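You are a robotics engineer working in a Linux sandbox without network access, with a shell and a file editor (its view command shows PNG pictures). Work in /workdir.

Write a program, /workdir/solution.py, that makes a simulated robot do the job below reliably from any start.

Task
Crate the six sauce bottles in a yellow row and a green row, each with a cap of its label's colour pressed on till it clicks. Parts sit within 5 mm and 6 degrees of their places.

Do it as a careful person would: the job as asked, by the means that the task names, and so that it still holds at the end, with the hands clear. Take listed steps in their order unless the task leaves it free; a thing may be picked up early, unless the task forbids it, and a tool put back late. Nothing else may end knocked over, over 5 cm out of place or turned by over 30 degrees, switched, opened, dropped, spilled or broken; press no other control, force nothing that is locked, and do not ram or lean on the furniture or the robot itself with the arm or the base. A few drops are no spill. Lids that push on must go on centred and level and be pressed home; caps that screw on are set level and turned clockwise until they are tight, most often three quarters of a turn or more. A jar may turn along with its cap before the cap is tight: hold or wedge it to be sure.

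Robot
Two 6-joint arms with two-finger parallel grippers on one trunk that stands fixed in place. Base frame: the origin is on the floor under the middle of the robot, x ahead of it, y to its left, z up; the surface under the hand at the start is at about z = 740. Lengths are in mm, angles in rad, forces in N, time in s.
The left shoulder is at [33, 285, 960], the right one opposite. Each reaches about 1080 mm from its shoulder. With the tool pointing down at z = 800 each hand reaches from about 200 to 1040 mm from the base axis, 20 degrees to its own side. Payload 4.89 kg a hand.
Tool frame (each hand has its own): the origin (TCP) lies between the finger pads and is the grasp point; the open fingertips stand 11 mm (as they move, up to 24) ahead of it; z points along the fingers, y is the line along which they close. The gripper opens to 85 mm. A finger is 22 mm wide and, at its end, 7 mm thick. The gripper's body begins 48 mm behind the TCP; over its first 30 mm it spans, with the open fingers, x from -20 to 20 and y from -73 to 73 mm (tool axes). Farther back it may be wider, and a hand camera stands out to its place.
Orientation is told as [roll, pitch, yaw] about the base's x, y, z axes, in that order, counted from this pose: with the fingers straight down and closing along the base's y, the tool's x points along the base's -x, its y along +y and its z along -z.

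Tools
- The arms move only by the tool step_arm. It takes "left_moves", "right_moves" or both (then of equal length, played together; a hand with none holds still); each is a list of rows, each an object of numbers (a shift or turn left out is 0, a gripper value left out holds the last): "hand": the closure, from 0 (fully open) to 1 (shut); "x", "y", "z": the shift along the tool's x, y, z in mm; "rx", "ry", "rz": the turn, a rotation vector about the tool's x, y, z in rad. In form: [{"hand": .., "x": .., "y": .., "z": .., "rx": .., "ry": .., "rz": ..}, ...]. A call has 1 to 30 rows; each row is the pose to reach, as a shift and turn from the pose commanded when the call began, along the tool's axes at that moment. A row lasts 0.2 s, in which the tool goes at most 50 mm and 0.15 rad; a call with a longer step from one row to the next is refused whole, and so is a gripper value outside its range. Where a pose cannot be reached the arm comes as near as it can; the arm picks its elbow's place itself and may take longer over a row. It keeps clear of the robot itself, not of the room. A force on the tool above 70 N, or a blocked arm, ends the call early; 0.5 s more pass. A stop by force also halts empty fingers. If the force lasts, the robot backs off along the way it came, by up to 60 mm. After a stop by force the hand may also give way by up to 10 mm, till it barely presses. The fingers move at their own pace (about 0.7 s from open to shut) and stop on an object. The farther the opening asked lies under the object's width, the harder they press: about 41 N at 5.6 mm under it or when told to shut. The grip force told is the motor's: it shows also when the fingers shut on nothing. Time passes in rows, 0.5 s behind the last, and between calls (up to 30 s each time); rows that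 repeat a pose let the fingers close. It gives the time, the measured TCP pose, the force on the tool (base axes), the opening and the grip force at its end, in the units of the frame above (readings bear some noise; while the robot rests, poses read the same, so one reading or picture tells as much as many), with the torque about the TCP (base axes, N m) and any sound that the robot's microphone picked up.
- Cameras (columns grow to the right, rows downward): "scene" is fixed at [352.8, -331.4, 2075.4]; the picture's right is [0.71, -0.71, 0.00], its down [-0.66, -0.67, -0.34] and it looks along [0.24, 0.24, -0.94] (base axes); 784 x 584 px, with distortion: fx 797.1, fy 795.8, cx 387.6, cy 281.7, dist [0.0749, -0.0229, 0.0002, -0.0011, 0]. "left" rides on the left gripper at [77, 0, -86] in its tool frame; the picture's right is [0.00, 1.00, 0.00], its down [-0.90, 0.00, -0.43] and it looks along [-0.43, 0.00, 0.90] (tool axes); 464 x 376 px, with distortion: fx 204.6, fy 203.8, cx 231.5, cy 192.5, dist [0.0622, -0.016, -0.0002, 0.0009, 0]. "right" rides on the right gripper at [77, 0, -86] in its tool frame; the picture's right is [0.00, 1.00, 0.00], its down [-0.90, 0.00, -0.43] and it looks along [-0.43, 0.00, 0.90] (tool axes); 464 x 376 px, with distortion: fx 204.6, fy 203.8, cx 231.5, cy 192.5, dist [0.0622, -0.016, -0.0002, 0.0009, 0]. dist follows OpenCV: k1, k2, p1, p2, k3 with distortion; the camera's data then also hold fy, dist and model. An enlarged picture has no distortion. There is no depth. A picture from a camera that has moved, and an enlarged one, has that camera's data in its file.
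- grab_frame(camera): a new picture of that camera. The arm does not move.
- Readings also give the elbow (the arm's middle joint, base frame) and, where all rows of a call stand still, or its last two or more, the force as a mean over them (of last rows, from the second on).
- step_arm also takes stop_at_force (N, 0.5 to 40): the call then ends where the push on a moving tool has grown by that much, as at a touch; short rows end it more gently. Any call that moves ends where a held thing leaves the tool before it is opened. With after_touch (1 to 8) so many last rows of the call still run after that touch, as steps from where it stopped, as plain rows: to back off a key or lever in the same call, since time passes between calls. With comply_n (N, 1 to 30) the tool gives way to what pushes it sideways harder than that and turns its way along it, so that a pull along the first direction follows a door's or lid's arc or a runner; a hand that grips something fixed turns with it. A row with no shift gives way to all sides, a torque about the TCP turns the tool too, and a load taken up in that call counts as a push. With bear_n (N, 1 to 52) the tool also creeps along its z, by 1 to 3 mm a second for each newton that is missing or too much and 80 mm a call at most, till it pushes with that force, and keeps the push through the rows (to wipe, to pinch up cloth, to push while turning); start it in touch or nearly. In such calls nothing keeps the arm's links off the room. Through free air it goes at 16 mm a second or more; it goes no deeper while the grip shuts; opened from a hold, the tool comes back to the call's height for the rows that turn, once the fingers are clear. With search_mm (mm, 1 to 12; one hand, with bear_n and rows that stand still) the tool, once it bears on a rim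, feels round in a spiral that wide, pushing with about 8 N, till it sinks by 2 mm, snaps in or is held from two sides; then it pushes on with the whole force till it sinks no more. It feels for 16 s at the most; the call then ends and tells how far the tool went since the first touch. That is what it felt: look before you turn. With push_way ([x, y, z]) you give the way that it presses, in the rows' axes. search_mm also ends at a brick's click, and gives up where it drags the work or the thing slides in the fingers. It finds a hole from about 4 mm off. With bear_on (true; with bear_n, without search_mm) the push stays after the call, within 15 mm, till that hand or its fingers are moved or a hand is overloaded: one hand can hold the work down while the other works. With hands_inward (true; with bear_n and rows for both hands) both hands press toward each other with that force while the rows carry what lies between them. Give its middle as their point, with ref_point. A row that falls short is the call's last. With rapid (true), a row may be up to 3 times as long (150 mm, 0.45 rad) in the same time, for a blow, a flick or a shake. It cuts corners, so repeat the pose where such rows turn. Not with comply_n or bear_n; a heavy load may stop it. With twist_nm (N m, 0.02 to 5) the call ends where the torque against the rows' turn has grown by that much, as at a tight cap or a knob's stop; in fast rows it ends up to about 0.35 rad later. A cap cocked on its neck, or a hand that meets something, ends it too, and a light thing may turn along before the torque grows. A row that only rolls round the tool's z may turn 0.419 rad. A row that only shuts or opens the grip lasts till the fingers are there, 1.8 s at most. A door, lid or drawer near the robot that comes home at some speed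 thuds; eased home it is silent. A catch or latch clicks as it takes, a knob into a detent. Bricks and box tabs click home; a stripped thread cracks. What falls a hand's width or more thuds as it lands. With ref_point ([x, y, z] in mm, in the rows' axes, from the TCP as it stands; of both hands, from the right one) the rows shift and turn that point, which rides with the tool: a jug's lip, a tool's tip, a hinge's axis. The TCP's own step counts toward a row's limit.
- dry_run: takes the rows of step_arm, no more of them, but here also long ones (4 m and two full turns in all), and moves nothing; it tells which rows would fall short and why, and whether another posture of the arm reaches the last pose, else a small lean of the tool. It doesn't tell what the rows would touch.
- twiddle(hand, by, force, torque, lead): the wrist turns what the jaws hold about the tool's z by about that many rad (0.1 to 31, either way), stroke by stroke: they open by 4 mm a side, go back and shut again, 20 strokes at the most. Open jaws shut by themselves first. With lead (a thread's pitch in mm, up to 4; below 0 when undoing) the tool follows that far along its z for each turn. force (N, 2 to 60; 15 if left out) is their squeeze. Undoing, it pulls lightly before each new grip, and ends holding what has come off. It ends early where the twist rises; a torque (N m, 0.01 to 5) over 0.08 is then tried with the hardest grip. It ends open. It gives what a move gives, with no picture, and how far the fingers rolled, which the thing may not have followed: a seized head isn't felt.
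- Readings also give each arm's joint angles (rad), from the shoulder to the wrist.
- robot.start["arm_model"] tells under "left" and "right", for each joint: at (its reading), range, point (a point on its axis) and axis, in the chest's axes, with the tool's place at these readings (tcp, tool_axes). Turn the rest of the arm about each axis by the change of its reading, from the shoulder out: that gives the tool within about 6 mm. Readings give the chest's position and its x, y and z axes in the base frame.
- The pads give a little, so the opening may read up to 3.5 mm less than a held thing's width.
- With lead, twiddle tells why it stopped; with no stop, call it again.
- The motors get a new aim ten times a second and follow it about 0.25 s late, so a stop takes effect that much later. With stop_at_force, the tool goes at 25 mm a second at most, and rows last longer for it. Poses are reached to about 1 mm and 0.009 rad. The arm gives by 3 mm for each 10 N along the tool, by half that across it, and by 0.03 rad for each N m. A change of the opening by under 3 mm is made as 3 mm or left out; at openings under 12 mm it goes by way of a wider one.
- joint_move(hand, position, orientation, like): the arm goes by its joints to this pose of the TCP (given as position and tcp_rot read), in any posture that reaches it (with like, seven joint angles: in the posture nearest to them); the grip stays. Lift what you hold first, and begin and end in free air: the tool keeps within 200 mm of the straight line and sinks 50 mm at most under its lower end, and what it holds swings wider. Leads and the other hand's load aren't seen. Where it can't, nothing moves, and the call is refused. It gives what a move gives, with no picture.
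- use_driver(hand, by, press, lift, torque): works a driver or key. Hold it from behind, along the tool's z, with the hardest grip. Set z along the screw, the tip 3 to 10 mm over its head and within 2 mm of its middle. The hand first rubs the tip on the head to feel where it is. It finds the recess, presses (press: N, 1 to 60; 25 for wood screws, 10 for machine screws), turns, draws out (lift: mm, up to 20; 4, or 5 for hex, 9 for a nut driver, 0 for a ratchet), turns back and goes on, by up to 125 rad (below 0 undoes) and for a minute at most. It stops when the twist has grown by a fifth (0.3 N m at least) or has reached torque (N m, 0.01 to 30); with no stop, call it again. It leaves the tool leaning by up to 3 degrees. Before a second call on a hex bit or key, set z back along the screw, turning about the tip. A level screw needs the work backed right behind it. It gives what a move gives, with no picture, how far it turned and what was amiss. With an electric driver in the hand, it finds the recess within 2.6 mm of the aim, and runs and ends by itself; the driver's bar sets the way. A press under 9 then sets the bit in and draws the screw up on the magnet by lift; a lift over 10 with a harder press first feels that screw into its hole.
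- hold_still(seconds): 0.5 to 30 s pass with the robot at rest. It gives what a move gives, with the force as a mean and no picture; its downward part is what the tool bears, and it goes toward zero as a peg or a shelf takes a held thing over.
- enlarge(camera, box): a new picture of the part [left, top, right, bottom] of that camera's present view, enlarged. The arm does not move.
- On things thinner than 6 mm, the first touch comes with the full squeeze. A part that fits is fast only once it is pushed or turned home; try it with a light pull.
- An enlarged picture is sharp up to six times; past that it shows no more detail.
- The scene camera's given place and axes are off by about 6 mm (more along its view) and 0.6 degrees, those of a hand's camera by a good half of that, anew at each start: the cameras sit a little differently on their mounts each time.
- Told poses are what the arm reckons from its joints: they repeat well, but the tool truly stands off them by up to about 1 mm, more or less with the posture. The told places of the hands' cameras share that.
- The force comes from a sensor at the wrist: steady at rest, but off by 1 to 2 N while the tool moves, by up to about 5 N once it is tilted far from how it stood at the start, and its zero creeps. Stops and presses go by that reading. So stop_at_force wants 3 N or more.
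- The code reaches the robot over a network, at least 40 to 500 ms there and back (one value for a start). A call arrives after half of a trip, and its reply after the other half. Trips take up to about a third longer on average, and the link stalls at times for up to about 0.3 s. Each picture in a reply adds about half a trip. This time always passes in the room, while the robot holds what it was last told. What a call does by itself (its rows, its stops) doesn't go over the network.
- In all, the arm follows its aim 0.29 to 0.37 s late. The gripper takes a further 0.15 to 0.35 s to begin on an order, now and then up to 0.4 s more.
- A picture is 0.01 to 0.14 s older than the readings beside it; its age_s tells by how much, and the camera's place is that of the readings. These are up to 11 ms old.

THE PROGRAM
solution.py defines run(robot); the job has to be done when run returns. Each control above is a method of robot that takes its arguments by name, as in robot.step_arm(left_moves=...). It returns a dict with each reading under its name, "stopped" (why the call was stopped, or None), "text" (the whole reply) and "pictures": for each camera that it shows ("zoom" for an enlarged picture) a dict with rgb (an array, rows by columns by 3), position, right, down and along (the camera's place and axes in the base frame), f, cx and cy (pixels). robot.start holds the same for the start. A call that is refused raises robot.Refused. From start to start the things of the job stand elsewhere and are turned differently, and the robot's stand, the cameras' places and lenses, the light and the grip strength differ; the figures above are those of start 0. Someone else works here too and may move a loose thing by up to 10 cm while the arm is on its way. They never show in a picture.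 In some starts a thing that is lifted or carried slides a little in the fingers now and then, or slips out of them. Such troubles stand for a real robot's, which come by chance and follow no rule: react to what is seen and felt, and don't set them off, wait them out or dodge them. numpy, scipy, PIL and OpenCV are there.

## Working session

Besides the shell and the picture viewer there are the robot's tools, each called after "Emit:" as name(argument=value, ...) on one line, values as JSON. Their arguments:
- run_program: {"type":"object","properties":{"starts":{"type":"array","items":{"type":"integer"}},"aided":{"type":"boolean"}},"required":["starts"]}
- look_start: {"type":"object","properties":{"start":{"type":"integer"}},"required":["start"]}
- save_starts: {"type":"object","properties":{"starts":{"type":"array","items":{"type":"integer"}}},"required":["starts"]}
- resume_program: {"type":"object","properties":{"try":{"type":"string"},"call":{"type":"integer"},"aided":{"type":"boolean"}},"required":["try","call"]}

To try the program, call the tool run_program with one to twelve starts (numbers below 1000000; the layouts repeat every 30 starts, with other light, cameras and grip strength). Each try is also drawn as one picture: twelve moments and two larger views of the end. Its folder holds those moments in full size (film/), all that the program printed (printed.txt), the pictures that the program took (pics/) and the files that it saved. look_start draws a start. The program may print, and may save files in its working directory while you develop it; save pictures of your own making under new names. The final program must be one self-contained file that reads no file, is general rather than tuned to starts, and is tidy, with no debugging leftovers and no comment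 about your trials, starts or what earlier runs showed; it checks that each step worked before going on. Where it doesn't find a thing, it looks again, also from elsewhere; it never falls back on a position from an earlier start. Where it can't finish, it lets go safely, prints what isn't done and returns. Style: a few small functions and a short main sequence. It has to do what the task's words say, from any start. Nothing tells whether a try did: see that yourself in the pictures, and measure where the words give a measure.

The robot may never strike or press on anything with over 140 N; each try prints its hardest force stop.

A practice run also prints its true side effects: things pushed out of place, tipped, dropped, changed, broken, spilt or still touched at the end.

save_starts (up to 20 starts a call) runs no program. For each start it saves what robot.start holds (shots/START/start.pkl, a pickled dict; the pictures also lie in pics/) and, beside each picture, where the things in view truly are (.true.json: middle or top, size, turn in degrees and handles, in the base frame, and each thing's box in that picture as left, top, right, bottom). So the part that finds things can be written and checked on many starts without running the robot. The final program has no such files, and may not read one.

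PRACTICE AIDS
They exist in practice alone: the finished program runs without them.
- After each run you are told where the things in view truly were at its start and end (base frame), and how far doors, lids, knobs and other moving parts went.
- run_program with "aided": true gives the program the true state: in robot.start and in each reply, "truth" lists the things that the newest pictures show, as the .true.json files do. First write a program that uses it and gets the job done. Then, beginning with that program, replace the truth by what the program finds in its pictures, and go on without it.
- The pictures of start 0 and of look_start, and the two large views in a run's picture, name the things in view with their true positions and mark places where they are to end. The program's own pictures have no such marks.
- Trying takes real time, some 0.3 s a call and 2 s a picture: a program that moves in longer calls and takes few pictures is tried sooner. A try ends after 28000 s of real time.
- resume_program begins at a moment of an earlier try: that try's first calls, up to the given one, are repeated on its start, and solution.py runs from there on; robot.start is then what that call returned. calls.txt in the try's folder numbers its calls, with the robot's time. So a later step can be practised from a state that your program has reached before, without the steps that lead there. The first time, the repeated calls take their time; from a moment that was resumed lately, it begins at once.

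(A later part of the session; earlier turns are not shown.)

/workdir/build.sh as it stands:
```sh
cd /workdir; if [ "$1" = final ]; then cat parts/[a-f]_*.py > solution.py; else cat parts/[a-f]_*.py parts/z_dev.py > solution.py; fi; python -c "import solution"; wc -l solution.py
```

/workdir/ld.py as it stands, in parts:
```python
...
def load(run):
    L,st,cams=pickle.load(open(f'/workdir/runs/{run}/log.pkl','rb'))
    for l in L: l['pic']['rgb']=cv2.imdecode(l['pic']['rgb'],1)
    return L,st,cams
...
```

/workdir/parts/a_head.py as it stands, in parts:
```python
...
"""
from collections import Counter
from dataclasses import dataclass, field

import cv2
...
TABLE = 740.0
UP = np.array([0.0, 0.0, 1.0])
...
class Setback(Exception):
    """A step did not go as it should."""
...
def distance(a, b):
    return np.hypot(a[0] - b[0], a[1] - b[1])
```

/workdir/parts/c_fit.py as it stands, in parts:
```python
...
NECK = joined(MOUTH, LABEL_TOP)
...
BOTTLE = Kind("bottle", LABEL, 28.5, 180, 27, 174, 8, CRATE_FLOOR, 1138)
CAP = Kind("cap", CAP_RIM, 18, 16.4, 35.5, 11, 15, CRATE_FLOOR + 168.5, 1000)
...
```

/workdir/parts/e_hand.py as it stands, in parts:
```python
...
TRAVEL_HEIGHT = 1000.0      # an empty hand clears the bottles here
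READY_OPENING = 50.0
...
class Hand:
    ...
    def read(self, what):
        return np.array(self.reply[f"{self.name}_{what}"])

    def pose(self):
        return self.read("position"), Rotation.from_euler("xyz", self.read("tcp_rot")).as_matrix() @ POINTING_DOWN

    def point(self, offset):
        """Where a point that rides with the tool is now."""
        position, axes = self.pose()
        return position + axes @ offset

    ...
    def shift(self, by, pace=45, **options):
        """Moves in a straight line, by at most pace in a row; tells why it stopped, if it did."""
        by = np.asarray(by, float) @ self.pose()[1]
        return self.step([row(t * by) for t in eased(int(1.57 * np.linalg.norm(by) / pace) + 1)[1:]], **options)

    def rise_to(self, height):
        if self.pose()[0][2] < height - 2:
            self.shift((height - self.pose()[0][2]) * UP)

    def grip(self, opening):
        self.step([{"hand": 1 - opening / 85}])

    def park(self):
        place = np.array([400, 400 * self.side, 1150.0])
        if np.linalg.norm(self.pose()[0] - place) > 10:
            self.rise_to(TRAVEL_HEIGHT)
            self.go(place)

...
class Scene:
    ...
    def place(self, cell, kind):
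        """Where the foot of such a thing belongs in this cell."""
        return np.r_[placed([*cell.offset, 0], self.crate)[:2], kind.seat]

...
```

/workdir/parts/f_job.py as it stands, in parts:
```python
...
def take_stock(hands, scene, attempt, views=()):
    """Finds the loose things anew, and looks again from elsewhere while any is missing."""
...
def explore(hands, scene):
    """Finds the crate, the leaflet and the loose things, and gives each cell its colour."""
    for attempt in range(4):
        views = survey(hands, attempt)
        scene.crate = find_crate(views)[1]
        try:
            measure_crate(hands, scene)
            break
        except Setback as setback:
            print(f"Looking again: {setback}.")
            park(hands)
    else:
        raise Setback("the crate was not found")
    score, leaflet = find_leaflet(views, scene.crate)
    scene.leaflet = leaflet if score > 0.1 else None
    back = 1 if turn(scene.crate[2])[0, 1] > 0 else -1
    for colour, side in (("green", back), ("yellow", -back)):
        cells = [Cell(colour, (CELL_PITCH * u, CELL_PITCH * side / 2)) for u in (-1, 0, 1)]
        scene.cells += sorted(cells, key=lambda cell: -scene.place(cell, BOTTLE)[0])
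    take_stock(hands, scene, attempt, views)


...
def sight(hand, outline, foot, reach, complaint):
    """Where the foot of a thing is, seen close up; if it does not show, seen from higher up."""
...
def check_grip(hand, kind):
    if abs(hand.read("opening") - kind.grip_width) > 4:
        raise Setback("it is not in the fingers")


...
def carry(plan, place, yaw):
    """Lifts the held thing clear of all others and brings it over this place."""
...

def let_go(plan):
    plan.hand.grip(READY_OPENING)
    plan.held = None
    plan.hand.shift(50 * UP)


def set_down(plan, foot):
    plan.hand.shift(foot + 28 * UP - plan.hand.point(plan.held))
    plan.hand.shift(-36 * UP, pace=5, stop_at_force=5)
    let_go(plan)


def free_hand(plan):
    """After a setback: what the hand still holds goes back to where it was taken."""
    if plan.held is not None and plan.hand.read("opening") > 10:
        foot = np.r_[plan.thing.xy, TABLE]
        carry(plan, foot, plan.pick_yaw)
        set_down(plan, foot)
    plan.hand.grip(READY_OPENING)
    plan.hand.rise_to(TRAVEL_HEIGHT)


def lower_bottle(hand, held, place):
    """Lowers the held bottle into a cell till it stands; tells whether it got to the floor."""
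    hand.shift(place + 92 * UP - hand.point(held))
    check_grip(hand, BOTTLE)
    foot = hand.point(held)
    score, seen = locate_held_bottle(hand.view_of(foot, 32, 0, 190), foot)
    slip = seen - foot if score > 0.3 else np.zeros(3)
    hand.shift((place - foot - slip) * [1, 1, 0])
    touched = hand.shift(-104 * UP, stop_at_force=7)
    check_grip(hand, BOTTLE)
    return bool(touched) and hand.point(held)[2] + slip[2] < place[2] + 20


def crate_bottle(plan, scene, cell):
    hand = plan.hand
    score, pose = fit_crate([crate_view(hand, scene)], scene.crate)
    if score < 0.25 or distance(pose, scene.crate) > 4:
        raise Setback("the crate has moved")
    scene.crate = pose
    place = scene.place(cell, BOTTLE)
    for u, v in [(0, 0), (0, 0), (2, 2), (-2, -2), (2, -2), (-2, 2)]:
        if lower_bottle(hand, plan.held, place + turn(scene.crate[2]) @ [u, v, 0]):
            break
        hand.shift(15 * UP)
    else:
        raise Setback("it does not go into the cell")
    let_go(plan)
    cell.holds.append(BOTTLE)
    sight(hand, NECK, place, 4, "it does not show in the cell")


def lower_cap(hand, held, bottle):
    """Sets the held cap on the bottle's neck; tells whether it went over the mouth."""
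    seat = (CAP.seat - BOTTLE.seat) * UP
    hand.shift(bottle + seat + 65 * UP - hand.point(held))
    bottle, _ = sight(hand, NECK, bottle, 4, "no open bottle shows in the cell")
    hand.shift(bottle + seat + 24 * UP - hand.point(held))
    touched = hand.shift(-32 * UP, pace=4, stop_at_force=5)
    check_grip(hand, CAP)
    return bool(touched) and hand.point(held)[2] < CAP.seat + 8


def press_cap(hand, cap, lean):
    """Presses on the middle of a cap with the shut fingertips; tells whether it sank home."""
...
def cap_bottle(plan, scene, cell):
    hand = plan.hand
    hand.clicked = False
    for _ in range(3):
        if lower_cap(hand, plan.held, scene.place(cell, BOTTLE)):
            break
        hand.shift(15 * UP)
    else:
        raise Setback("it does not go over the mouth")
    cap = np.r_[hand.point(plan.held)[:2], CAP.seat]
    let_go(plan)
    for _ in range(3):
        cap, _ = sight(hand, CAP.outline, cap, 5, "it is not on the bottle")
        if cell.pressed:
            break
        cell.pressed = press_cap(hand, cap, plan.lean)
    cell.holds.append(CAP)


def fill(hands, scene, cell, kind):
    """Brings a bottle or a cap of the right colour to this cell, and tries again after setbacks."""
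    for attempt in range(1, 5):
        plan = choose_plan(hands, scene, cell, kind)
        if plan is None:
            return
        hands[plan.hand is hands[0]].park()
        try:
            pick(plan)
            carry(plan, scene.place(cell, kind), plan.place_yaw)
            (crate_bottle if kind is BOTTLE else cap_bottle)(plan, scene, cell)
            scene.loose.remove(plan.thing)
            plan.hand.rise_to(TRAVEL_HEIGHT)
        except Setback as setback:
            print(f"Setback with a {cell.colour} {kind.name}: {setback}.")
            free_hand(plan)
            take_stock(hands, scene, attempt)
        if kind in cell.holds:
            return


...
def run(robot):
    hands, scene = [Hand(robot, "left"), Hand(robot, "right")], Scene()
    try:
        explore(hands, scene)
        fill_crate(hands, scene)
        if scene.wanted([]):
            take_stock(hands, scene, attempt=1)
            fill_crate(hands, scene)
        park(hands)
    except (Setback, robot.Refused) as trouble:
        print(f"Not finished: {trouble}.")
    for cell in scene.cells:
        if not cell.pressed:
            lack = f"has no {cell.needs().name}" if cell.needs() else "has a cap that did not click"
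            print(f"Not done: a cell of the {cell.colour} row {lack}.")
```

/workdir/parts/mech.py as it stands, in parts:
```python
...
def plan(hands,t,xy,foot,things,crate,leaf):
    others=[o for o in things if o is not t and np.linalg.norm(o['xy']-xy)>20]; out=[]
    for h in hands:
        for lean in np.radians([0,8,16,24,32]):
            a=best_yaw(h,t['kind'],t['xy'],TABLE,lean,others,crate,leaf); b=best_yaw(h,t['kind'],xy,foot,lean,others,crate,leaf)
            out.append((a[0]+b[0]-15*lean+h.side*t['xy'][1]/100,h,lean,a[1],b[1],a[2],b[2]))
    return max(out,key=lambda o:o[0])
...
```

```bash
cd /workdir && cp -r parts parts_v1 && python - <<'EOF'
import re
def sub(path, old, new):
    s=open(path).read(); assert s.count(old)==1,(path,old,s.count(old)); open(path,'w').write(s.replace(old,new))
E='parts/e_hand.py'; F='parts/f_job.py'; A='parts/a_head.py'
sub(A,'from collections import Counter\n','from collections import Counter\nfrom contextlib import suppress\n')
sub(E,'''        if self.pose()[0][2] < height - 2:
            self.shift((height - self.pose()[0][2]) * UP)
''','''        for _ in range(2):      # a move ends early where a thing slips out
            if self.pose()[0][2] < height - 2:
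                self.shift((height - self.pose()[0][2]) * UP)
''')
sub(E,'''    def park(self):
''','''    def is_holding(self):
        return self.read("opening") > 10 and self.read("finger_force") > 10

    def park(self):
''')
sub(F,'''    if abs(hand.read("opening") - kind.grip_width) > 4:
''','''    if not hand.is_holding() or abs(hand.read("opening") - kind.grip_width) > 4:
''')
sub(F,'''def set_down(plan, foot):
    plan.hand.shift(foot + 28 * UP - plan.hand.point(plan.held))
    plan.hand.shift(-36 * UP, pace=5, stop_at_force=5)
    let_go(plan)


def free_hand(plan):
    """After a setback: what the hand still holds goes back to where it was taken."""
    if plan.held is not None and plan.hand.read("opening") > 10:
        foot = np.r_[plan.thing.xy, TABLE]
        carry(plan, foot, plan.pick_yaw)
        set_down(plan, foot)
    plan.hand.grip(READY_OPENING)
    plan.hand.rise_to(TRAVEL_HEIGHT)
''','''def free_hand(plan):
    """After a setback: what the hand still holds is set down where it was taken."""
    hand = plan.hand
    if plan.held is not None and hand.is_holding():
        with suppress(Setback):
            carry(plan, np.r_[plan.thing.xy, TABLE], plan.pick_yaw)
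        if hand.is_holding():
            hand.shift((TABLE - 8 - hand.point(plan.held)[2]) * UP, pace=25, stop_at_force=5)
    hand.grip(READY_OPENING)
    hand.rise_to(TRAVEL_HEIGHT)
''')
sub(F,'''    if score < 0.25 or distance(pose, scene.crate) > 4:
''','''    partly_hidden = sum(BOTTLE in other.holds for other in scene.cells) >= 2
    if score < (0.25 if partly_hidden else 0.4) or distance(pose, scene.crate) > 5:
''')
sub(F,'''    let_go(plan)
    cell.holds.append(BOTTLE)
    sight(hand, NECK, place, 4, "it does not show in the cell")
''','''    let_go(plan)
    cell.holds.append(BOTTLE)
    sight(hand, NECK, place, 7, "it does not show in the cell")
''')
sub(F,'''sight(hand, NECK, bottle, 4, "no open''','''sight(hand, NECK, bottle, 7, "no open''')
sub(F,'''    let_go(plan)
    for _ in range(3):
        cap, _ = sight(hand, CAP.outline, cap, 5, "it is not on the bottle")
        if cell.pressed:
            break
        cell.pressed = press_cap(hand, cap, plan.lean)
    cell.holds.append(CAP)
''','''    let_go(plan)
    pressed = False
    for _ in range(3):
        cap, _ = sight(hand, CAP.outline, cap, 5, "it is not on the bottle")
        if pressed:
            break
        pressed = press_cap(hand, cap, plan.lean)
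    cell.holds.append(CAP)
    cell.pressed = pressed
''')
sub(F,'''    for attempt in range(1, 5):
        plan''','''    for attempt in range(5):
        plan''')
sub(F,'''        except Setback as setback:
            print(f"Setback with''','''        except (Setback, plan.hand.robot.Refused) as setback:
            print(f"Setback with''')
sub(F,'take_stock(hands, scene, attempt=1)','take_stock(hands, scene, attempt=0)')
sub(F,'raise Setback("the crate was not found")','raise Setback("the crate was not found, so nothing is crated")')
EOF
sh build.sh; python - <<'EOF'
import pickle,glob,numpy as np
P=[]
for i in range(40):
    s=pickle.load(open(f'/workdir/shots/{i}/start.pkl','rb'))
    P.append([*s['left_position'],*s['left_tcp_rot'],*s['right_position'],*s['right_tcp_rot']])
P=np.array(P);np.set_printoptions(suppress=True,linewidth=200)
print(P.min(0));print(P.max(0))
EOF
cat rep.py; grep -n "left the tool\|Setback\|Not " runs/011_*/printed.txt | head -20
```

```text
917 solution.py
[ 458.4    100.7   1002.      -0.005   -0.004   -0.006  498.7   -481.2   1000.7     -0.003   -0.002   -0.004]
[ 715.1    516.6   1109.       0.004    0.002    0.003  677.8    -49.3   1102.7      0.       0.002    0.003]
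import sys,re,glob,numpy as np
for d in sorted(sum([glob.glob(f'/workdir/runs/{a}*') for a in sys.argv[1:]],[])):
    T=open(d+'/printed.txt').read(); S={}
    for m in re.finditer(r'(locate_held_bottle|locate) #(\d+) (\S+) (?:slip )?\[(.*?)\]( true.*tilt (\d+) err \[(.*?)\])?',T):
        p=np.array(m[4].split(),float); k='held' if 'held' in m[1] else 'table' if p[2]==740 else 'neck' if p[2]==748 else 'cap'
        e=np.hypot(*map(float,m[7].split())) if m[7] else -1; S.setdefault(k,[]).append((float(m[3]),e,p[2],np.hypot(*p[:2])))
    o=d.split('/')[-1]+' '+' '.join('%s %.2f/%.1f'%(k,min(x[0] for x in v),max(x[1] for x in v)) for k,v in S.items())
    if 'held' in S: o+=' slide %.0f tilt %.1f n%d'%(min(x[2] for x in S['held']),max(x[3] for x in S['held']),len(S['held']))
    for n in('fit_crate','calibrate','find_leaflet'): o+=' %s %s'%(n[-4:],min(re.findall(n+r' (\S+)',T),default='-'))
    o+=' merit %s'%min(map(int,re.findall(r'merit (\S+)',T)),default=0)
    o+=' snaps '+','.join(m[0][:1]+m[1] for m in re.findall(r'    (\w+) [lr] .* o \S+ \S+ (\d*) .*snap',T))+' p50:%d'%len(re.findall(r' o \S+ \S+ 50 ',T))
    print(o)
    for l in T.split('\n'):
        if re.match(r'Setback|Not |Looking|Trace|\w+Error',l) or 'INCOMPLETE' in l or 'NOPLAN' in l or re.search('thud|crack|70 N|block',l): print('     ',l[:150])
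runs/011_start15/printed.txt:26:Setback with a green bottle: it is not in the fingers.
runs/011_start15/printed.txt:28:Not finished: it is not in the fingers.
runs/011_start15/printed.txt:29:Not done: a cell of the green row has no bottle.
runs/011_start15/printed.txt:30:Not done: a cell of the green row has no bottle.
runs/011_start15/printed.txt:31:Not done: a cell of the green row has no bottle.
runs/011_start15/printed.txt:32:Not done: a cell of the yellow row has no bottle.
runs/011_start15/printed.txt:33:Not done: a cell of the yellow row has no bottle.
runs/011_start15/printed.txt:34:Not done: a cell of the yellow row has no bottle.
runs/011_start7/printed.txt:113:Setback with a green cap: it has moved.
runs/011_start9/printed.txt:67:Setback with a green bottle: it is not in the fingers.
```

```bash
cd /workdir && python - <<'EOF'
def sub(path, old, new):
    s=open(path).read(); assert s.count(old)==1,(path,old,s.count(old)); open(path,'w').write(s.replace(old,new))
F='parts/f_job.py'
sub(F,'''    hand = plan.hand
    if plan.held is not None and hand.is_holding():
        with suppress(Setback):
            carry(plan, np.r_[plan.thing.xy, TABLE], plan.pick_yaw)
        if hand.is_holding():
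            hand.shift((TABLE - 8 - hand.point(plan.held)[2]) * UP, pace=25, stop_at_force=5)
''','''    hand, foot = plan.hand, np.r_[plan.thing.xy, TABLE]
    if plan.held is not None and hand.is_holding():
        with suppress(Setback):
            carry(plan, foot, plan.pick_yaw)
            hand.shift(foot + 28 * UP - hand.point(plan.held))
        if hand.is_holding():
            hand.shift((TABLE - 8 - hand.point(plan.held)[2]) * UP, pace=15, stop_at_force=5)
''')
sub(F,'''    hand.shift(place + 92 * UP - hand.point(held))
    check_grip(hand, BOTTLE)
    foot''','''    if hand.shift(place + 92 * UP - hand.point(held), stop_at_force=7):
        return False
    foot''')
sub(F,'''    touched = hand.shift(-104 * UP, stop_at_force=7)
    check_grip(hand, BOTTLE)
''','''    touched = hand.shift(-104 * UP, stop_at_force=7)
''')
sub(F,'''[u, v, 0]):
            break''','''[u, v, 0]) or not hand.is_holding():
            break''')
sub(F,'''    cell.holds.append(BOTTLE)
    sight(hand, NECK, place, 7, "it does not show in the cell")
''','''    sight(hand, NECK, place, 7, "it does not show in the cell")
    cell.holds.append(BOTTLE)
''')
sub(F,'''    touched = hand.shift(-32 * UP, pace=4, stop_at_force=5)
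    check_grip(hand, CAP)
''','''    touched = hand.shift(-32 * UP, pace=4, stop_at_force=5)
''')
sub(F,'''scene.place(cell, BOTTLE)):
            break''','''scene.place(cell, BOTTLE)) or not hand.is_holding():
            break''')
EOF
sh build.sh; sed -n '/^def lower_bottle/,/^def fill_crate/p' parts/f_job.py
```

```text
916 solution.py
def lower_bottle(hand, held, place):
    """Lowers the held bottle into a cell till it stands; tells whether it got to the floor."""
    if hand.shift(place + 92 * UP - hand.point(held), stop_at_force=7):
        return False
    foot = hand.point(held)
    score, seen = locate_held_bottle(hand.view_of(foot, 32, 0, 190), foot)
    slip = seen - foot if score > 0.3 else np.zeros(3)
    hand.shift((place - foot - slip) * [1, 1, 0])
    touched = hand.shift(-104 * UP, stop_at_force=7)
    return bool(touched) and hand.point(held)[2] + slip[2] < place[2] + 20


def crate_bottle(plan, scene, cell):
    hand = plan.hand
    score, pose = fit_crate([crate_view(hand, scene)], scene.crate)
    partly_hidden = sum(BOTTLE in other.holds for other in scene.cells) >= 2
    if score < (0.25 if partly_hidden else 0.4) or distance(pose, scene.crate) > 5:
        raise Setback("the crate has moved")
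    scene.crate = pose
    place = scene.place(cell, BOTTLE)
    for u, v in [(0, 0), (0, 0), (2, 2), (-2, -2), (2, -2), (-2, 2)]:
        if lower_bottle(hand, plan.held, place + turn(scene.crate[2]) @ [u, v, 0]) or not hand.is_holding():
            break
        hand.shift(15 * UP)
    else:
        raise Setback("it does not go into the cell")
    let_go(plan)
    sight(hand, NECK, place, 7, "it does not show in the cell")
    cell.holds.append(BOTTLE)


def lower_cap(hand, held, bottle):
    """Sets the held cap on the bottle's neck; tells whether it went over the mouth."""
    seat = (CAP.seat - BOTTLE.seat) * UP
    hand.shift(bottle + seat + 65 * UP - hand.point(held))
    bottle, _ = sight(hand, NECK, bottle, 7, "no open bottle shows in the cell")
    hand.shift(bottle + seat + 24 * UP - hand.point(held))
    touched = hand.shift(-32 * UP, pace=4, stop_at_force=5)
    return bool(touched) and hand.point(held)[2] < CAP.seat + 8


def press_cap(hand, cap, lean):
    """Presses on the middle of a cap with the shut fingertips; tells whether it sank home."""
    tip = np.array([11.0 if lean else 0.0, 0, 24])
    down = [float(part) for part in -UP @ hand.pose()[1]]
    hand.grip(0)
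    hand.shift(cap + (CAP.height + 8) * UP - hand.point(tip))
    hand.shift(-14 * UP, pace=2, stop_at_force=5)
    touch = hand.point(tip)[2]
    for force in (30, 50):
        hand.step([row([0, 0, 0])] * 7, bear_n=force, push_way=down)
        sunk = touch - hand.point(tip)[2] > 1.0
        if sunk and hand.clicked:
            break
    hand.shift(65 * UP)
    return sunk or hand.clicked


def cap_bottle(plan, scene, cell):
    hand = plan.hand
    hand.clicked = False
    for _ in range(3):
        if lower_cap(hand, plan.held, scene.place(cell, BOTTLE)) or not hand.is_holding():
            break
        hand.shift(15 * UP)
    else:
        raise Setback("it does not go over the mouth")
    cap = np.r_[hand.point(plan.held)[:2], CAP.seat]
    let_go(plan)
    pressed = False
    for _ in range(3):
        cap, _ = sight(hand, CAP.outline, cap, 5, "it is not on the bottle")
        if pressed:
            break
        pressed = press_cap(hand, cap, plan.lean)
    cell.holds.append(CAP)
    cell.pressed = pressed


def fill(hands, scene, cell, kind):
    """Brings a bottle or a cap of the right colour to this cell, and tries again after setbacks."""
    for attempt in range(5):
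        plan = choose_plan(hands, scene, cell, kind)
        if plan is None:
            return
        hands[plan.hand is hands[0]].park()
        try:
            pick(plan)
            carry(plan, scene.place(cell, kind), plan.place_yaw)
            (crate_bottle if kind is BOTTLE else cap_bottle)(plan, scene, cell)
            scene.loose.remove(plan.thing)
            plan.hand.rise_to(TRAVEL_HEIGHT)
        except (Setback, plan.hand.robot.Refused) as setback:
            print(f"Setback with a {cell.colour} {kind.name}: {setback}.")
            free_hand(plan)
            take_stock(hands, scene, attempt)
        if kind in cell.holds:
            return


def fill_crate(hands, scene):
```

Emit:
run_program(starts=[15,17,18,19,21,22,23,24,25,26,27,28], aided=true)

```text
start 15: the program ran to its end; ended at 484 s after 296 calls; force stops 0; side effects: none; picture: runs/012_start15/film.png
truly, at the start (base frame, mm): bottle crate middle [605.0, 93.0, 781.0], turned 155.0 degrees; yellow label sauce bottle middle [582.0, 428.0, 830.0], turned 43.0 degrees; yellow label sauce bottle middle [652.0, -149.0, 830.0], turned 14.0 degrees; yellow label sauce bottle middle [719.0, 270.0, 830.0], turned -170.0 degrees; green label sauce bottle middle [439.0, -125.0, 830.0], turned -49.0 degrees; green label sauce bottle middle [781.0, 392.0, 830.0], turned -158.0 degrees; green label sauce bottle middle [536.0, -138.0, 830.0], turned 66.0 degrees; yellow bottle cap middle [611.0, 304.0, 748.0], turned 155.0 degrees; yellow bottle cap middle [438.0, 386.0, 748.0], turned -68.0 degrees; yellow bottle cap middle [683.0, -302.0, 748.0], turned 103.0 degrees; green bottle cap middle [454.0, 305.0, 748.0], turned -40.0 degrees; green bottle cap middle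 [658.0, -68.0, 748.0], turned -76.0 degrees; green bottle cap middle [418.0, 79.0, 748.0], turned 102.0 degrees; leaflet middle [879.0, 102.0, 873.0], turned -94.0 degrees
truly, at the end (base frame, mm): bottle crate middle [605.0, 93.0, 781.0], turned 155.0 degrees; yellow label sauce bottle middle [651.0, 36.0, 838.0], turned -33.0 degrees; yellow label sauce bottle middle [531.0, 92.0, 838.0], turned 3.0 degrees; yellow label sauce bottle middle [592.0, 64.0, 838.0], turned 139.0 degrees; green label sauce bottle middle [559.0, 151.0, 838.0], turned -83.0 degrees; green label sauce bottle middle [679.0, 95.0, 838.0], turned 176.0 degrees; green label sauce bottle middle [620.0, 123.0, 838.0], turned 50.0 degrees; yellow bottle cap middle [531.0, 92.0, 923.0], turned 102.0 degrees; yellow bottle cap middle [592.0, 64.0, 923.0], turned -127.0 degrees; yellow bottle cap middle [651.0, 36.0, 923.0], turned 115.0 degrees; green bottle cap middle [679.0, 95.0, 923.0], turned -49.0 degrees; green bottle cap middle [559.0, 151.0, 923.0], turned 25.0 degrees; green bottle cap middle [620.0, 123.0, 923.0], turned 103.0 degrees

start 17: the program ran to its end; ended at 604 s after 383 calls; force stops 0; side effects: none; picture: runs/012_start17/film.png
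truly, at the start (base frame, mm): bottle crate middle [675.0, -4.0, 781.0], turned -87.0 degrees; yellow label sauce bottle middle [800.0, 60.0, 830.0], turned -93.0 degrees; yellow label sauce bottle middle [580.0, -173.0, 830.0], turned 79.0 degrees; yellow label sauce bottle middle [834.0, 346.0, 830.0], turned 110.0 degrees; green label sauce bottle middle [481.0, -31.0, 830.0], turned 162.0 degrees; green label sauce bottle middle [625.0, 392.0, 830.0], turned -125.0 degrees; green label sauce bottle middle [819.0, -265.0, 830.0], turned -93.0 degrees; yellow bottle cap middle [700.0, 221.0, 748.0], turned -5.0 degrees; yellow bottle cap middle [471.0, -129.0, 748.0], turned 63.0 degrees; yellow bottle cap middle [478.0, 92.0, 748.0], turned 102.0 degrees; green bottle cap middle [575.0, 315.0, 748.0], turned 167.0 degrees; green bottle cap middle [479.0, 191.0, 748.0], turned -45.0 degrees; green bottle cap middle [541.0, 156.0, 748.0], turned 175.0 degrees
truly, at the end (base frame, mm): bottle crate middle [675.0, -4.0, 781.0], turned -87.0 degrees; yellow label sauce bottle middle [638.0, 61.0, 838.0], turned -114.0 degrees; yellow label sauce bottle middle [643.0, -8.0, 838.0], turned 101.0 degrees; yellow label sauce bottle middle [645.0, -71.0, 838.0], turned 91.0 degrees; green label sauce bottle middle [704.0, 65.0, 838.0], turned 150.0 degrees; green label sauce bottle middle [712.0, -67.0, 838.0], turned -159.0 degrees; green label sauce bottle middle [709.0, -2.0, 838.0], turned -42.0 degrees; yellow bottle cap middle [645.0, -71.0, 923.0], turned -28.0 degrees; yellow bottle cap middle [643.0, -8.0, 923.0], turned 78.0 degrees; yellow bottle cap middle [478.0, 92.0, 748.0], turned 102.0 degrees; green bottle cap middle [712.0, -67.0, 923.0], turned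 127.0 degrees; green bottle cap middle [709.0, -2.0, 923.0], turned -64.0 degrees; green bottle cap middle [704.0, 65.0, 923.0], turned 155.0 degrees

start 18: the program ran to its end; ended at 507 s after 319 calls; force stops 0; side effects: none; picture: runs/012_start18/film.png
truly, at the start (base frame, mm): bottle crate middle [663.0, -54.0, 781.0], turned -174.0 degrees; yellow label sauce bottle middle [598.0, 302.0, 830.0], turned -142.0 degrees; yellow label sauce bottle middle [770.0, -266.0, 830.0], turned -79.0 degrees; yellow label sauce bottle middle [432.0, 355.0, 830.0], turned -174.0 degrees; green label sauce bottle middle [653.0, -376.0, 830.0], turned 45.0 degrees; green label sauce bottle middle [827.0, 355.0, 830.0], turned 138.0 degrees; green label sauce bottle middle [585.0, -201.0, 830.0], turned 9.0 degrees; yellow bottle cap middle [396.0, -84.0, 748.0], turned -28.0 degrees; yellow bottle cap middle [763.0, 201.0, 748.0], turned -89.0 degrees; yellow bottle cap middle [462.0, 179.0, 748.0], turned 97.0 degrees; green bottle cap middle [685.0, 132.0, 748.0], turned -175.0 degrees; green bottle cap middle [396.0, -152.0, 748.0], turned -145.0 degrees; green bottle cap middle [647.0, -271.0, 748.0], turned -85.0 degrees
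truly, at the end (base frame, mm): bottle crate middle [663.0, -54.0, 781.0], turned -174.0 degrees; yellow label sauce bottle middle [659.0, -19.0, 838.0], turned -166.0 degrees; yellow label sauce bottle middle [594.0, -29.0, 838.0], turned -40.0 degrees; yellow label sauce bottle middle [724.0, -13.0, 838.0], turned 147.0 degrees; green label sauce bottle middle [731.0, -80.0, 838.0], turned 68.0 degrees; green label sauce bottle middle [667.0, -86.0, 838.0], turned 118.0 degrees; green label sauce bottle middle [599.0, -95.0, 838.0], turned 20.0 degrees; yellow bottle cap middle [594.0, -29.0, 923.0], turned -22.0 degrees; yellow bottle cap middle [724.0, -13.0, 923.0], turned -105.0 degrees; yellow bottle cap middle [659.0, -19.0, 923.0], turned 92.0 degrees; green bottle cap middle [599.0, -95.0, 923.0], turned -179.0 degrees; green bottle cap middle [667.0, -86.0, 923.0], turned -167.0 degrees; green bottle cap middle [731.0, -80.0, 923.0], turned -73.0 degrees

start 19: the program ran to its end; ended at 510 s after 321 calls; force stops 0; side effects: none; picture: runs/012_start19/film.png
truly, at the start (base frame, mm): bottle crate middle [636.0, 31.0, 781.0], turned -89.0 degrees; yellow label sauce bottle middle [642.0, 299.0, 830.0], turned 171.0 degrees; yellow label sauce bottle middle [587.0, -255.0, 830.0], turned -16.0 degrees; yellow label sauce bottle middle [798.0, 195.0, 830.0], turned 93.0 degrees; green label sauce bottle middle [564.0, -154.0, 830.0], turned -109.0 degrees; green label sauce bottle middle [855.0, 405.0, 830.0], turned -171.0 degrees; green label sauce bottle middle [702.0, -176.0, 830.0], turned -40.0 degrees; yellow bottle cap middle [380.0, 106.0, 748.0], turned -13.0 degrees; yellow bottle cap middle [439.0, 207.0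, 748.0], turned 77.0 degrees; yellow bottle cap middle [456.0, -137.0, 748.0], turned -81.0 degrees; green bottle cap middle [720.0, 329.0, 748.0], turned 18.0 degrees; green bottle cap middle [430.0, 287.0, 748.0], turned -74.0 degrees; green bottle cap middle [522.0, -11.0, 748.0], turned 115.0 degrees; leaflet middle [961.0, 138.0, 873.0], turned -90.0 degrees
truly, at the end (base frame, mm): bottle crate middle [636.0, 31.0, 781.0], turned -89.0 degrees; yellow label sauce bottle middle [601.0, 31.0, 838.0], turned 147.0 degrees; yellow label sauce bottle middle [606.0, -36.0, 838.0], turned 1.0 degrees; yellow label sauce bottle middle [602.0, 97.0, 838.0], turned 64.0 degrees; green label sauce bottle middle [667.0, 96.0, 838.0], turned -81.0 degrees; green label sauce bottle middle [670.0, -33.0, 838.0], turned 153.0 degrees; green label sauce bottle middle [670.0, 31.0, 838.0], turned -9.0 degrees; yellow bottle cap middle [602.0, 97.0, 923.0], turned -15.0 degrees; yellow bottle cap middle [606.0, -36.0, 923.0], turned 66.0 degrees; yellow bottle cap middle [601.0, 31.0, 923.0], turned -77.0 degrees; green bottle cap middle [667.0, 96.0, 923.0], turned 88.0 degrees; green bottle cap middle [670.0, -33.0, 923.0], turned -103.0 degrees; green bottle cap middle [670.0, 31.0, 923.0], turned 155.0 degrees

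start 21: the program ran to its end; ended at 530 s after 299 calls; force stops 0; side effects: none; picture: runs/012_start21/film.png
truly, at the start (base frame, mm): bottle crate middle [648.0, 64.0, 781.0], turned -98.0 degrees; yellow label sauce bottle middle [490.0, 352.0, 830.0], turned -114.0 degrees; yellow label sauce bottle middle [648.0, -215.0, 830.0], turned 90.0 degrees; yellow label sauce bottle middle [429.0, 226.0, 830.0], turned 16.0 degrees; green label sauce bottle middle [468.0, -96.0, 830.0], turned -49.0 degrees; green label sauce bottle middle [630.0, 356.0, 830.0], turned 126.0 degrees; green label sauce bottle middle [751.0, -181.0, 830.0], turned 121.0 degrees; yellow bottle cap middle [581.0, 259.0, 748.0], turned -129.0 degrees; yellow bottle cap middle [490.0, 17.0, 748.0], turned -24.0 degrees; yellow bottle cap middle [779.0, -64.0, 748.0], turned 44.0 degrees; green bottle cap middle [607.0, -122.0, 748.0], turned 144.0 degrees; green bottle cap middle [709.0, 281.0, 748.0], turned 155.0 degrees; green bottle cap middle [512.0, 213.0, 748.0], turned 1.0 degrees; leaflet middle [924.0, 108.0, 873.0], turned -91.0 degrees
truly, at the end (base frame, mm): bottle crate middle [648.0, 64.0, 781.0], turned -98.0 degrees; yellow label sauce bottle middle [625.0, 135.0, 838.0], turned -132.0 degrees; yellow label sauce bottle middle [616.0, 68.0, 838.0], turned 112.0 degrees; yellow label sauce bottle middle [606.0, 4.0, 838.0], turned -9.0 degrees; green label sauce bottle middle [671.0, -5.0, 838.0], turned -39.0 degrees; green label sauce bottle middle [691.0, 126.0, 838.0], turned 108.0 degrees; green label sauce bottle middle [681.0, 59.0, 838.0], turned 154.0 degrees; yellow bottle cap middle [625.0, 135.0, 923.0], turned -155.0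 degrees; yellow bottle cap middle [606.0, 4.0, 923.0], turned -32.0 degrees; yellow bottle cap middle [616.0, 68.0, 923.0], turned 59.0 degrees; green bottle cap middle [681.0, 59.0, 923.0], turned 123.0 degrees; green bottle cap middle [691.0, 126.0, 923.0], turned 112.0 degrees; green bottle cap middle [671.0, -5.0, 923.0], turned 80.0 degrees

start 22: the program ran to its end; ended at 618 s after 329 calls; force stops 0; side effects: none; picture: runs/012_start22/film.png
truly, at the start (base frame, mm): bottle crate middle [594.0, 24.0, 781.0], turned 5.0 degrees; yellow label sauce bottle middle [576.0, 202.0, 830.0], turned -37.0 degrees; yellow label sauce bottle middle [598.0, -131.0, 830.0], turned -71.0 degrees; yellow label sauce bottle middle [672.0, 260.0, 830.0], turned -173.0 degrees; green label sauce bottle middle [833.0, -219.0, 830.0], turned 16.0 degrees; green label sauce bottle middle [760.0, 395.0, 830.0], turned 178.0 degrees; green label sauce bottle middle [600.0, -311.0, 830.0], turned 72.0 degrees; yellow bottle cap middle [466.0, 221.0, 748.0], turned -50.0 degrees; yellow bottle cap middle [687.0, -119.0, 748.0], turned -60.0 degrees; yellow bottle cap middle [533.0, 323.0, 748.0], turned -14.0 degrees; green bottle cap middle [362.0, 46.0, 748.0], turned -170.0 degrees; green bottle cap middle [410.0, 347.0, 748.0], turned -82.0 degrees; green bottle cap middle [748.0, -237.0, 748.0], turned -66.0 degrees; leaflet middle [875.0, 111.0, 873.0], turned -88.0 degrees
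truly, at the end (base frame, mm): bottle crate middle [594.0, 24.0, 781.0], turned 5.0 degrees; yellow label sauce bottle middle [591.0, 59.0, 838.0], turned -48.0 degrees; yellow label sauce bottle middle [525.0, 52.0, 838.0], turned -64.0 degrees; yellow label sauce bottle middle [657.0, 65.0, 838.0], turned 155.0 degrees; green label sauce bottle middle [531.0, -15.0, 838.0], turned 41.0 degrees; green label sauce bottle middle [663.0, -2.0, 838.0], turned 146.0 degrees; green label sauce bottle middle [596.0, -9.0, 838.0], turned 99.0 degrees; yellow bottle cap middle [591.0, 59.0, 923.0], turned -59.0 degrees; yellow bottle cap middle [525.0, 52.0, 923.0], turned -55.0 degrees; yellow bottle cap middle [657.0, 65.0, 923.0], turned -55.0 degrees; green bottle cap middle [531.0, -15.0, 923.0], turned -147.0 degrees; green bottle cap middle [663.0, -2.0, 923.0], turned -105.0 degrees; green bottle cap middle [596.0, -9.0, 923.0], turned -39.0 degrees

start 23: the program ran to its end; ended at 523 s after 328 calls; force stops 0; side effects: none; picture: runs/012_start23/film.png
truly, at the start (base frame, mm): bottle crate middle [691.0, -8.0, 781.0], turned -92.0 degrees; yellow label sauce bottle middle [587.0, 253.0, 830.0], turned -91.0 degrees; yellow label sauce bottle middle [798.0, -193.0, 830.0], turned 81.0 degrees; yellow label sauce bottle middle [501.0, 269.0, 830.0], turned 110.0 degrees; green label sauce bottle middle [545.0, -352.0, 830.0], turned -144.0 degrees; green label sauce bottle middle [664.0, 195.0, 830.0], turned 176.0 degrees; green label sauce bottle middle [748.0, -341.0, 830.0], turned 9.0 degrees; yellow bottle cap middle [628.0, 383.0, 748.0], turned 123.0 degrees; yellow bottle cap middle [492.0, 130.0, 748.0], turned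 16.0 degrees; yellow bottle cap middle [546.0, -25.0, 748.0], turned 97.0 degrees; green bottle cap middle [583.0, 46.0, 748.0], turned -85.0 degrees; green bottle cap middle [460.0, -112.0, 748.0], turned 129.0 degrees; green bottle cap middle [480.0, -223.0, 748.0], turned -42.0 degrees
truly, at the end (base frame, mm): bottle crate middle [691.0, -8.0, 781.0], turned -92.0 degrees; yellow label sauce bottle middle [657.0, -5.0, 838.0], turned -125.0 degrees; yellow label sauce bottle middle [656.0, -74.0, 838.0], turned 109.0 degrees; yellow label sauce bottle middle [659.0, 60.0, 838.0], turned 98.0 degrees; green label sauce bottle middle [726.0, 58.0, 838.0], turned -117.0 degrees; green label sauce bottle middle [721.0, -73.0, 838.0], turned 130.0 degrees; green label sauce bottle middle [723.0, -9.0, 838.0], turned 64.0 degrees; yellow bottle cap middle [659.0, 60.0, 923.0], turned 80.0 degrees; yellow bottle cap middle [657.0, -5.0, 923.0], turned 0.0 degrees; yellow bottle cap middle [656.0, -74.0, 923.0], turned 103.0 degrees; green bottle cap middle [721.0, -73.0, 923.0], turned -132.0 degrees; green bottle cap middle [723.0, -9.0, 923.0], turned 138.0 degrees; green bottle cap middle [726.0, 58.0, 923.0], turned -12.0 degrees

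start 24: the program ran to its end; ended at 468 s after 295 calls; force stops 0; side effects: none; picture: runs/012_start24/film.png
truly, at the start (base frame, mm): bottle crate middle [630.0, -50.0, 781.0], turned -90.0 degrees; yellow label sauce bottle middle [496.0, 148.0, 830.0], turned 90.0 degrees; yellow label sauce bottle middle [533.0, -443.0, 830.0], turned 11.0 degrees; yellow label sauce bottle middle [664.0, 249.0, 830.0], turned 176.0 degrees; green label sauce bottle middle [562.0, -261.0, 830.0], turned 12.0 degrees; green label sauce bottle middle [746.0, -70.0, 830.0], turned 86.0 degrees; green label sauce bottle middle [718.0, -229.0, 830.0], turned 170.0 degrees; yellow bottle cap middle [653.0, 342.0, 748.0], turned 143.0 degrees; yellow bottle cap middle [508.0, -187.0, 748.0], turned -121.0 degrees; yellow bottle cap middle [516.0, -111.0, 748.0], turned -163.0 degrees; green bottle cap middle [643.0, 126.0, 748.0], turned -66.0 degrees; green bottle cap middle [522.0, 236.0, 748.0], turned -177.0 degrees; green bottle cap middle [471.0, 4.0, 748.0], turned 157.0 degrees
truly, at the end (base frame, mm): bottle crate middle [630.0, -50.0, 781.0], turned -90.0 degrees; yellow label sauce bottle middle [597.0, 17.0, 838.0], turned 85.0 degrees; yellow label sauce bottle middle [597.0, -117.0, 838.0], turned 43.0 degrees; yellow label sauce bottle middle [598.0, -49.0, 838.0], turned 150.0 degrees; green label sauce bottle middle [663.0, -116.0, 838.0], turned 19.0 degrees; green label sauce bottle middle [663.0, 15.0, 838.0], turned 109.0 degrees; green label sauce bottle middle [663.0, -51.0, 838.0], turned -159.0 degrees; yellow bottle cap middle [597.0, -117.0, 923.0], turned 106.0 degrees; yellow bottle cap middle [598.0, -49.0,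 923.0], turned -103.0 degrees; yellow bottle cap middle [597.0, 17.0, 923.0], turned -128.0 degrees; green bottle cap middle [663.0, 15.0, 923.0], turned -58.0 degrees; green bottle cap middle [663.0, -116.0, 923.0], turned -168.0 degrees; green bottle cap middle [663.0, -51.0, 923.0], turned 150.0 degrees

start 25: the program ran to its end; ended at 584 s after 300 calls; force stops 0; side effects: none; picture: runs/012_start25/film.png
truly, at the start (base frame, mm): bottle crate middle [697.0, 21.0, 781.0], turned 9.0 degrees; yellow label sauce bottle middle [426.0, 9.0, 830.0], turned 17.0 degrees; yellow label sauce bottle middle [644.0, -226.0, 830.0], turned -102.0 degrees; yellow label sauce bottle middle [717.0, 178.0, 830.0], turned -66.0 degrees; green label sauce bottle middle [527.0, -274.0, 830.0], turned -3.0 degrees; green label sauce bottle middle [744.0, 280.0, 830.0], turned 91.0 degrees; green label sauce bottle middle [733.0, -144.0, 830.0], turned 129.0 degrees; yellow bottle cap middle [493.0, -126.0, 748.0], turned 106.0 degrees; yellow bottle cap middle [465.0, 186.0, 748.0], turned 149.0 degrees; yellow bottle cap middle [559.0, -161.0, 748.0], turned -53.0 degrees; green bottle cap middle [558.0, 209.0, 748.0], turned -112.0 degrees; green bottle cap middle [427.0, -148.0, 748.0], turned -11.0 degrees; green bottle cap middle [807.0, -159.0, 748.0], turned 176.0 degrees; leaflet middle [955.0, -34.0, 873.0], turned -88.0 degrees
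truly, at the end (base frame, mm): bottle crate middle [697.0, 21.0, 781.0], turned 9.0 degrees; yellow label sauce bottle middle [627.0, 45.0, 838.0], turned 31.0 degrees; yellow label sauce bottle middle [692.0, 54.0, 838.0], turned -68.0 degrees; yellow label sauce bottle middle [757.0, 64.0, 838.0], turned -88.0 degrees; green label sauce bottle middle [701.0, -12.0, 838.0], turned 12.0 degrees; green label sauce bottle middle [768.0, -1.0, 838.0], turned 71.0 degrees; green label sauce bottle middle [637.0, -22.0, 838.0], turned 141.0 degrees; yellow bottle cap middle [692.0, 54.0, 923.0], turned 123.0 degrees; yellow bottle cap middle [627.0, 45.0, 923.0], turned 143.0 degrees; yellow bottle cap middle [757.0, 64.0, 923.0], turned -31.0 degrees; green bottle cap middle [768.0, -1.0, 923.0], turned -119.0 degrees; green bottle cap middle [637.0, -22.0, 923.0], turned -12.0 degrees; green bottle cap middle [701.0, -12.0, 923.0], turned -170.0 degrees

start 26: the program ran to its end; ended at 1311 s after 891 calls; force stops 0; side effects: none; picture: runs/012_start26/film.png
truly, at the start (base frame, mm): bottle crate middle [630.0, -50.0, 781.0], turned -90.0 degrees; yellow label sauce bottle middle [621.0, 329.0, 830.0], turned -67.0 degrees; yellow label sauce bottle middle [548.0, -246.0, 830.0], turned -64.0 degrees; yellow label sauce bottle middle [717.0, 237.0, 830.0], turned -26.0 degrees; green label sauce bottle middle [802.0, -338.0, 830.0], turned 30.0 degrees; green label sauce bottle middle [764.0, 99.0, 830.0], turned -100.0 degrees; green label sauce bottle middle [758.0, -83.0, 830.0], turned 145.0 degrees; yellow bottle cap middle [598.0, 182.0, 748.0], turned -86.0 degrees; yellow bottle cap middle [585.0, 110.0, 748.0], turned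 -157.0 degrees; yellow bottle cap middle [476.0, 161.0, 748.0], turned -89.0 degrees; green bottle cap middle [472.0, -96.0, 748.0], turned 21.0 degrees; green bottle cap middle [445.0, -167.0, 748.0], turned -66.0 degrees; green bottle cap middle [347.0, -43.0, 748.0], turned 5.0 degrees; leaflet middle [915.0, -70.0, 873.0], turned -91.0 degrees
truly, at the end (base frame, mm): bottle crate middle [630.0, -50.0, 781.0], turned -90.0 degrees; yellow label sauce bottle middle [597.0, 17.0, 838.0], turned -94.0 degrees; yellow label sauce bottle middle [597.0, -117.0, 838.0], turned -34.0 degrees; yellow label sauce bottle middle [598.0, -49.0, 838.0], turned -51.0 degrees; green label sauce bottle middle [662.0, 16.0, 838.0], turned 60.0 degrees; green label sauce bottle middle [663.0, -49.0, 838.0], turned -129.0 degrees; green label sauce bottle middle [663.0, -117.0, 838.0], turned 168.0 degrees; yellow bottle cap middle [597.0, 17.0, 923.0], turned -75.0 degrees; yellow bottle cap middle [598.0, -49.0, 923.0], turned -123.0 degrees; yellow bottle cap middle [507.0, -19.0, 748.0], turned -49.0 degrees; green bottle cap middle [663.0, -117.0, 923.0], turned 53.0 degrees; green bottle cap middle [662.0, 16.0, 923.0], turned -49.0 degrees; green bottle cap middle [663.0, -49.0, 923.0], turned -1.0 degrees

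start 27: the program ran to its end; ended at 501 s after 298 calls; force stops 0; side effects: none; picture: runs/012_start27/film.png
truly, at the start (base frame, mm): bottle crate middle [653.0, 56.0, 781.0], turned 156.0 degrees; yellow label sauce bottle middle [382.0, 214.0, 830.0], turned 43.0 degrees; yellow label sauce bottle middle [762.0, -304.0, 830.0], turned 148.0 degrees; yellow label sauce bottle middle [585.0, 276.0, 830.0], turned -41.0 degrees; green label sauce bottle middle [533.0, -177.0, 830.0], turned -76.0 degrees; green label sauce bottle middle [438.0, 333.0, 830.0], turned -172.0 degrees; green label sauce bottle middle [387.0, -121.0, 830.0], turned -137.0 degrees; yellow bottle cap middle [632.0, 420.0, 748.0], turned -44.0 degrees; yellow bottle cap middle [395.0, 72.0, 748.0], turned -100.0 degrees; yellow bottle cap middle [651.0, -129.0, 748.0], turned -66.0 degrees; green bottle cap middle [479.0, -44.0, 748.0], turned -12.0 degrees; green bottle cap middle [478.0, -286.0, 748.0], turned 81.0 degrees; green bottle cap middle [759.0, -104.0, 748.0], turned 139.0 degrees; leaflet middle [908.0, -19.0, 873.0], turned -88.0 degrees
truly, at the end (base frame, mm): bottle crate middle [653.0, 56.0, 781.0], turned 156.0 degrees; yellow label sauce bottle middle [579.0, 54.0, 838.0], turned 11.0 degrees; yellow label sauce bottle middle [700.0, -2.0, 838.0], turned 171.0 degrees; yellow label sauce bottle middle [639.0, 27.0, 838.0], turned -90.0 degrees; green label sauce bottle middle [666.0, 86.0, 838.0], turned -93.0 degrees; green label sauce bottle middle [727.0, 60.0, 838.0], turned 174.0 degrees; green label sauce bottle middle [605.0, 112.0, 838.0], turned -165.0 degrees; yellow bottle cap middle [700.0, -2.0, 923.0], turned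 -108.0 degrees; yellow bottle cap middle [579.0, 54.0, 923.0], turned -119.0 degrees; yellow bottle cap middle [639.0, 27.0, 923.0], turned -69.0 degrees; green bottle cap middle [666.0, 86.0, 923.0], turned 7.0 degrees; green bottle cap middle [727.0, 60.0, 923.0], turned 83.0 degrees; green bottle cap middle [605.0, 112.0, 923.0], turned 174.0 degrees

start 28: the program ran to its end; ended at 553 s after 299 calls; force stops 0; side effects: none; picture: runs/012_start28/film.png
truly, at the start (base frame, mm): bottle crate middle [613.0, -25.0, 781.0], turned 121.0 degrees; yellow label sauce bottle middle [546.0, 319.0, 830.0], turned 51.0 degrees; yellow label sauce bottle middle [685.0, -296.0, 830.0], turned 27.0 degrees; yellow label sauce bottle middle [764.0, 214.0, 830.0], turned -176.0 degrees; green label sauce bottle middle [575.0, -207.0, 830.0], turned -92.0 degrees; green label sauce bottle middle [736.0, 328.0, 830.0], turned 3.0 degrees; green label sauce bottle middle [370.0, -151.0, 830.0], turned 133.0 degrees; yellow bottle cap middle [442.0, 80.0, 748.0], turned -28.0 degrees; yellow bottle cap middle [392.0, -60.0, 748.0], turned 150.0 degrees; yellow bottle cap middle [697.0, -206.0, 748.0], turned -139.0 degrees; green bottle cap middle [443.0, 181.0, 748.0], turned 18.0 degrees; green bottle cap middle [602.0, 184.0, 748.0], turned 115.0 degrees; green bottle cap middle [555.0, -342.0, 748.0], turned 1.0 degrees; leaflet middle [871.0, -46.0, 873.0], turned -90.0 degrees
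truly, at the end (base frame, mm): bottle crate middle [613.0, -25.0, 781.0], turned 121.0 degrees; yellow label sauce bottle middle [584.0, -40.0, 838.0], turned 51.0 degrees; yellow label sauce bottle middle [618.0, -98.0, 838.0], turned 45.0 degrees; yellow label sauce bottle middle [548.0, 14.0, 838.0], turned -174.0 degrees; green label sauce bottle middle [642.0, -8.0, 838.0], turned -34.0 degrees; green label sauce bottle middle [675.0, -63.0, 838.0], turned -27.0 degrees; green label sauce bottle middle [607.0, 48.0, 838.0], turned -178.0 degrees; yellow bottle cap middle [618.0, -98.0, 923.0], turned 1.0 degrees; yellow bottle cap middle [584.0, -40.0, 923.0], turned -168.0 degrees; yellow bottle cap middle [548.0, 14.0, 923.0], turned -56.0 degrees; green bottle cap middle [675.0, -63.0, 923.0], turned 12.0 degrees; green bottle cap middle [607.0, 48.0, 923.0], turned 120.0 degrees; green bottle cap middle [642.0, -8.0, 923.0], turned 72.0 degrees
```

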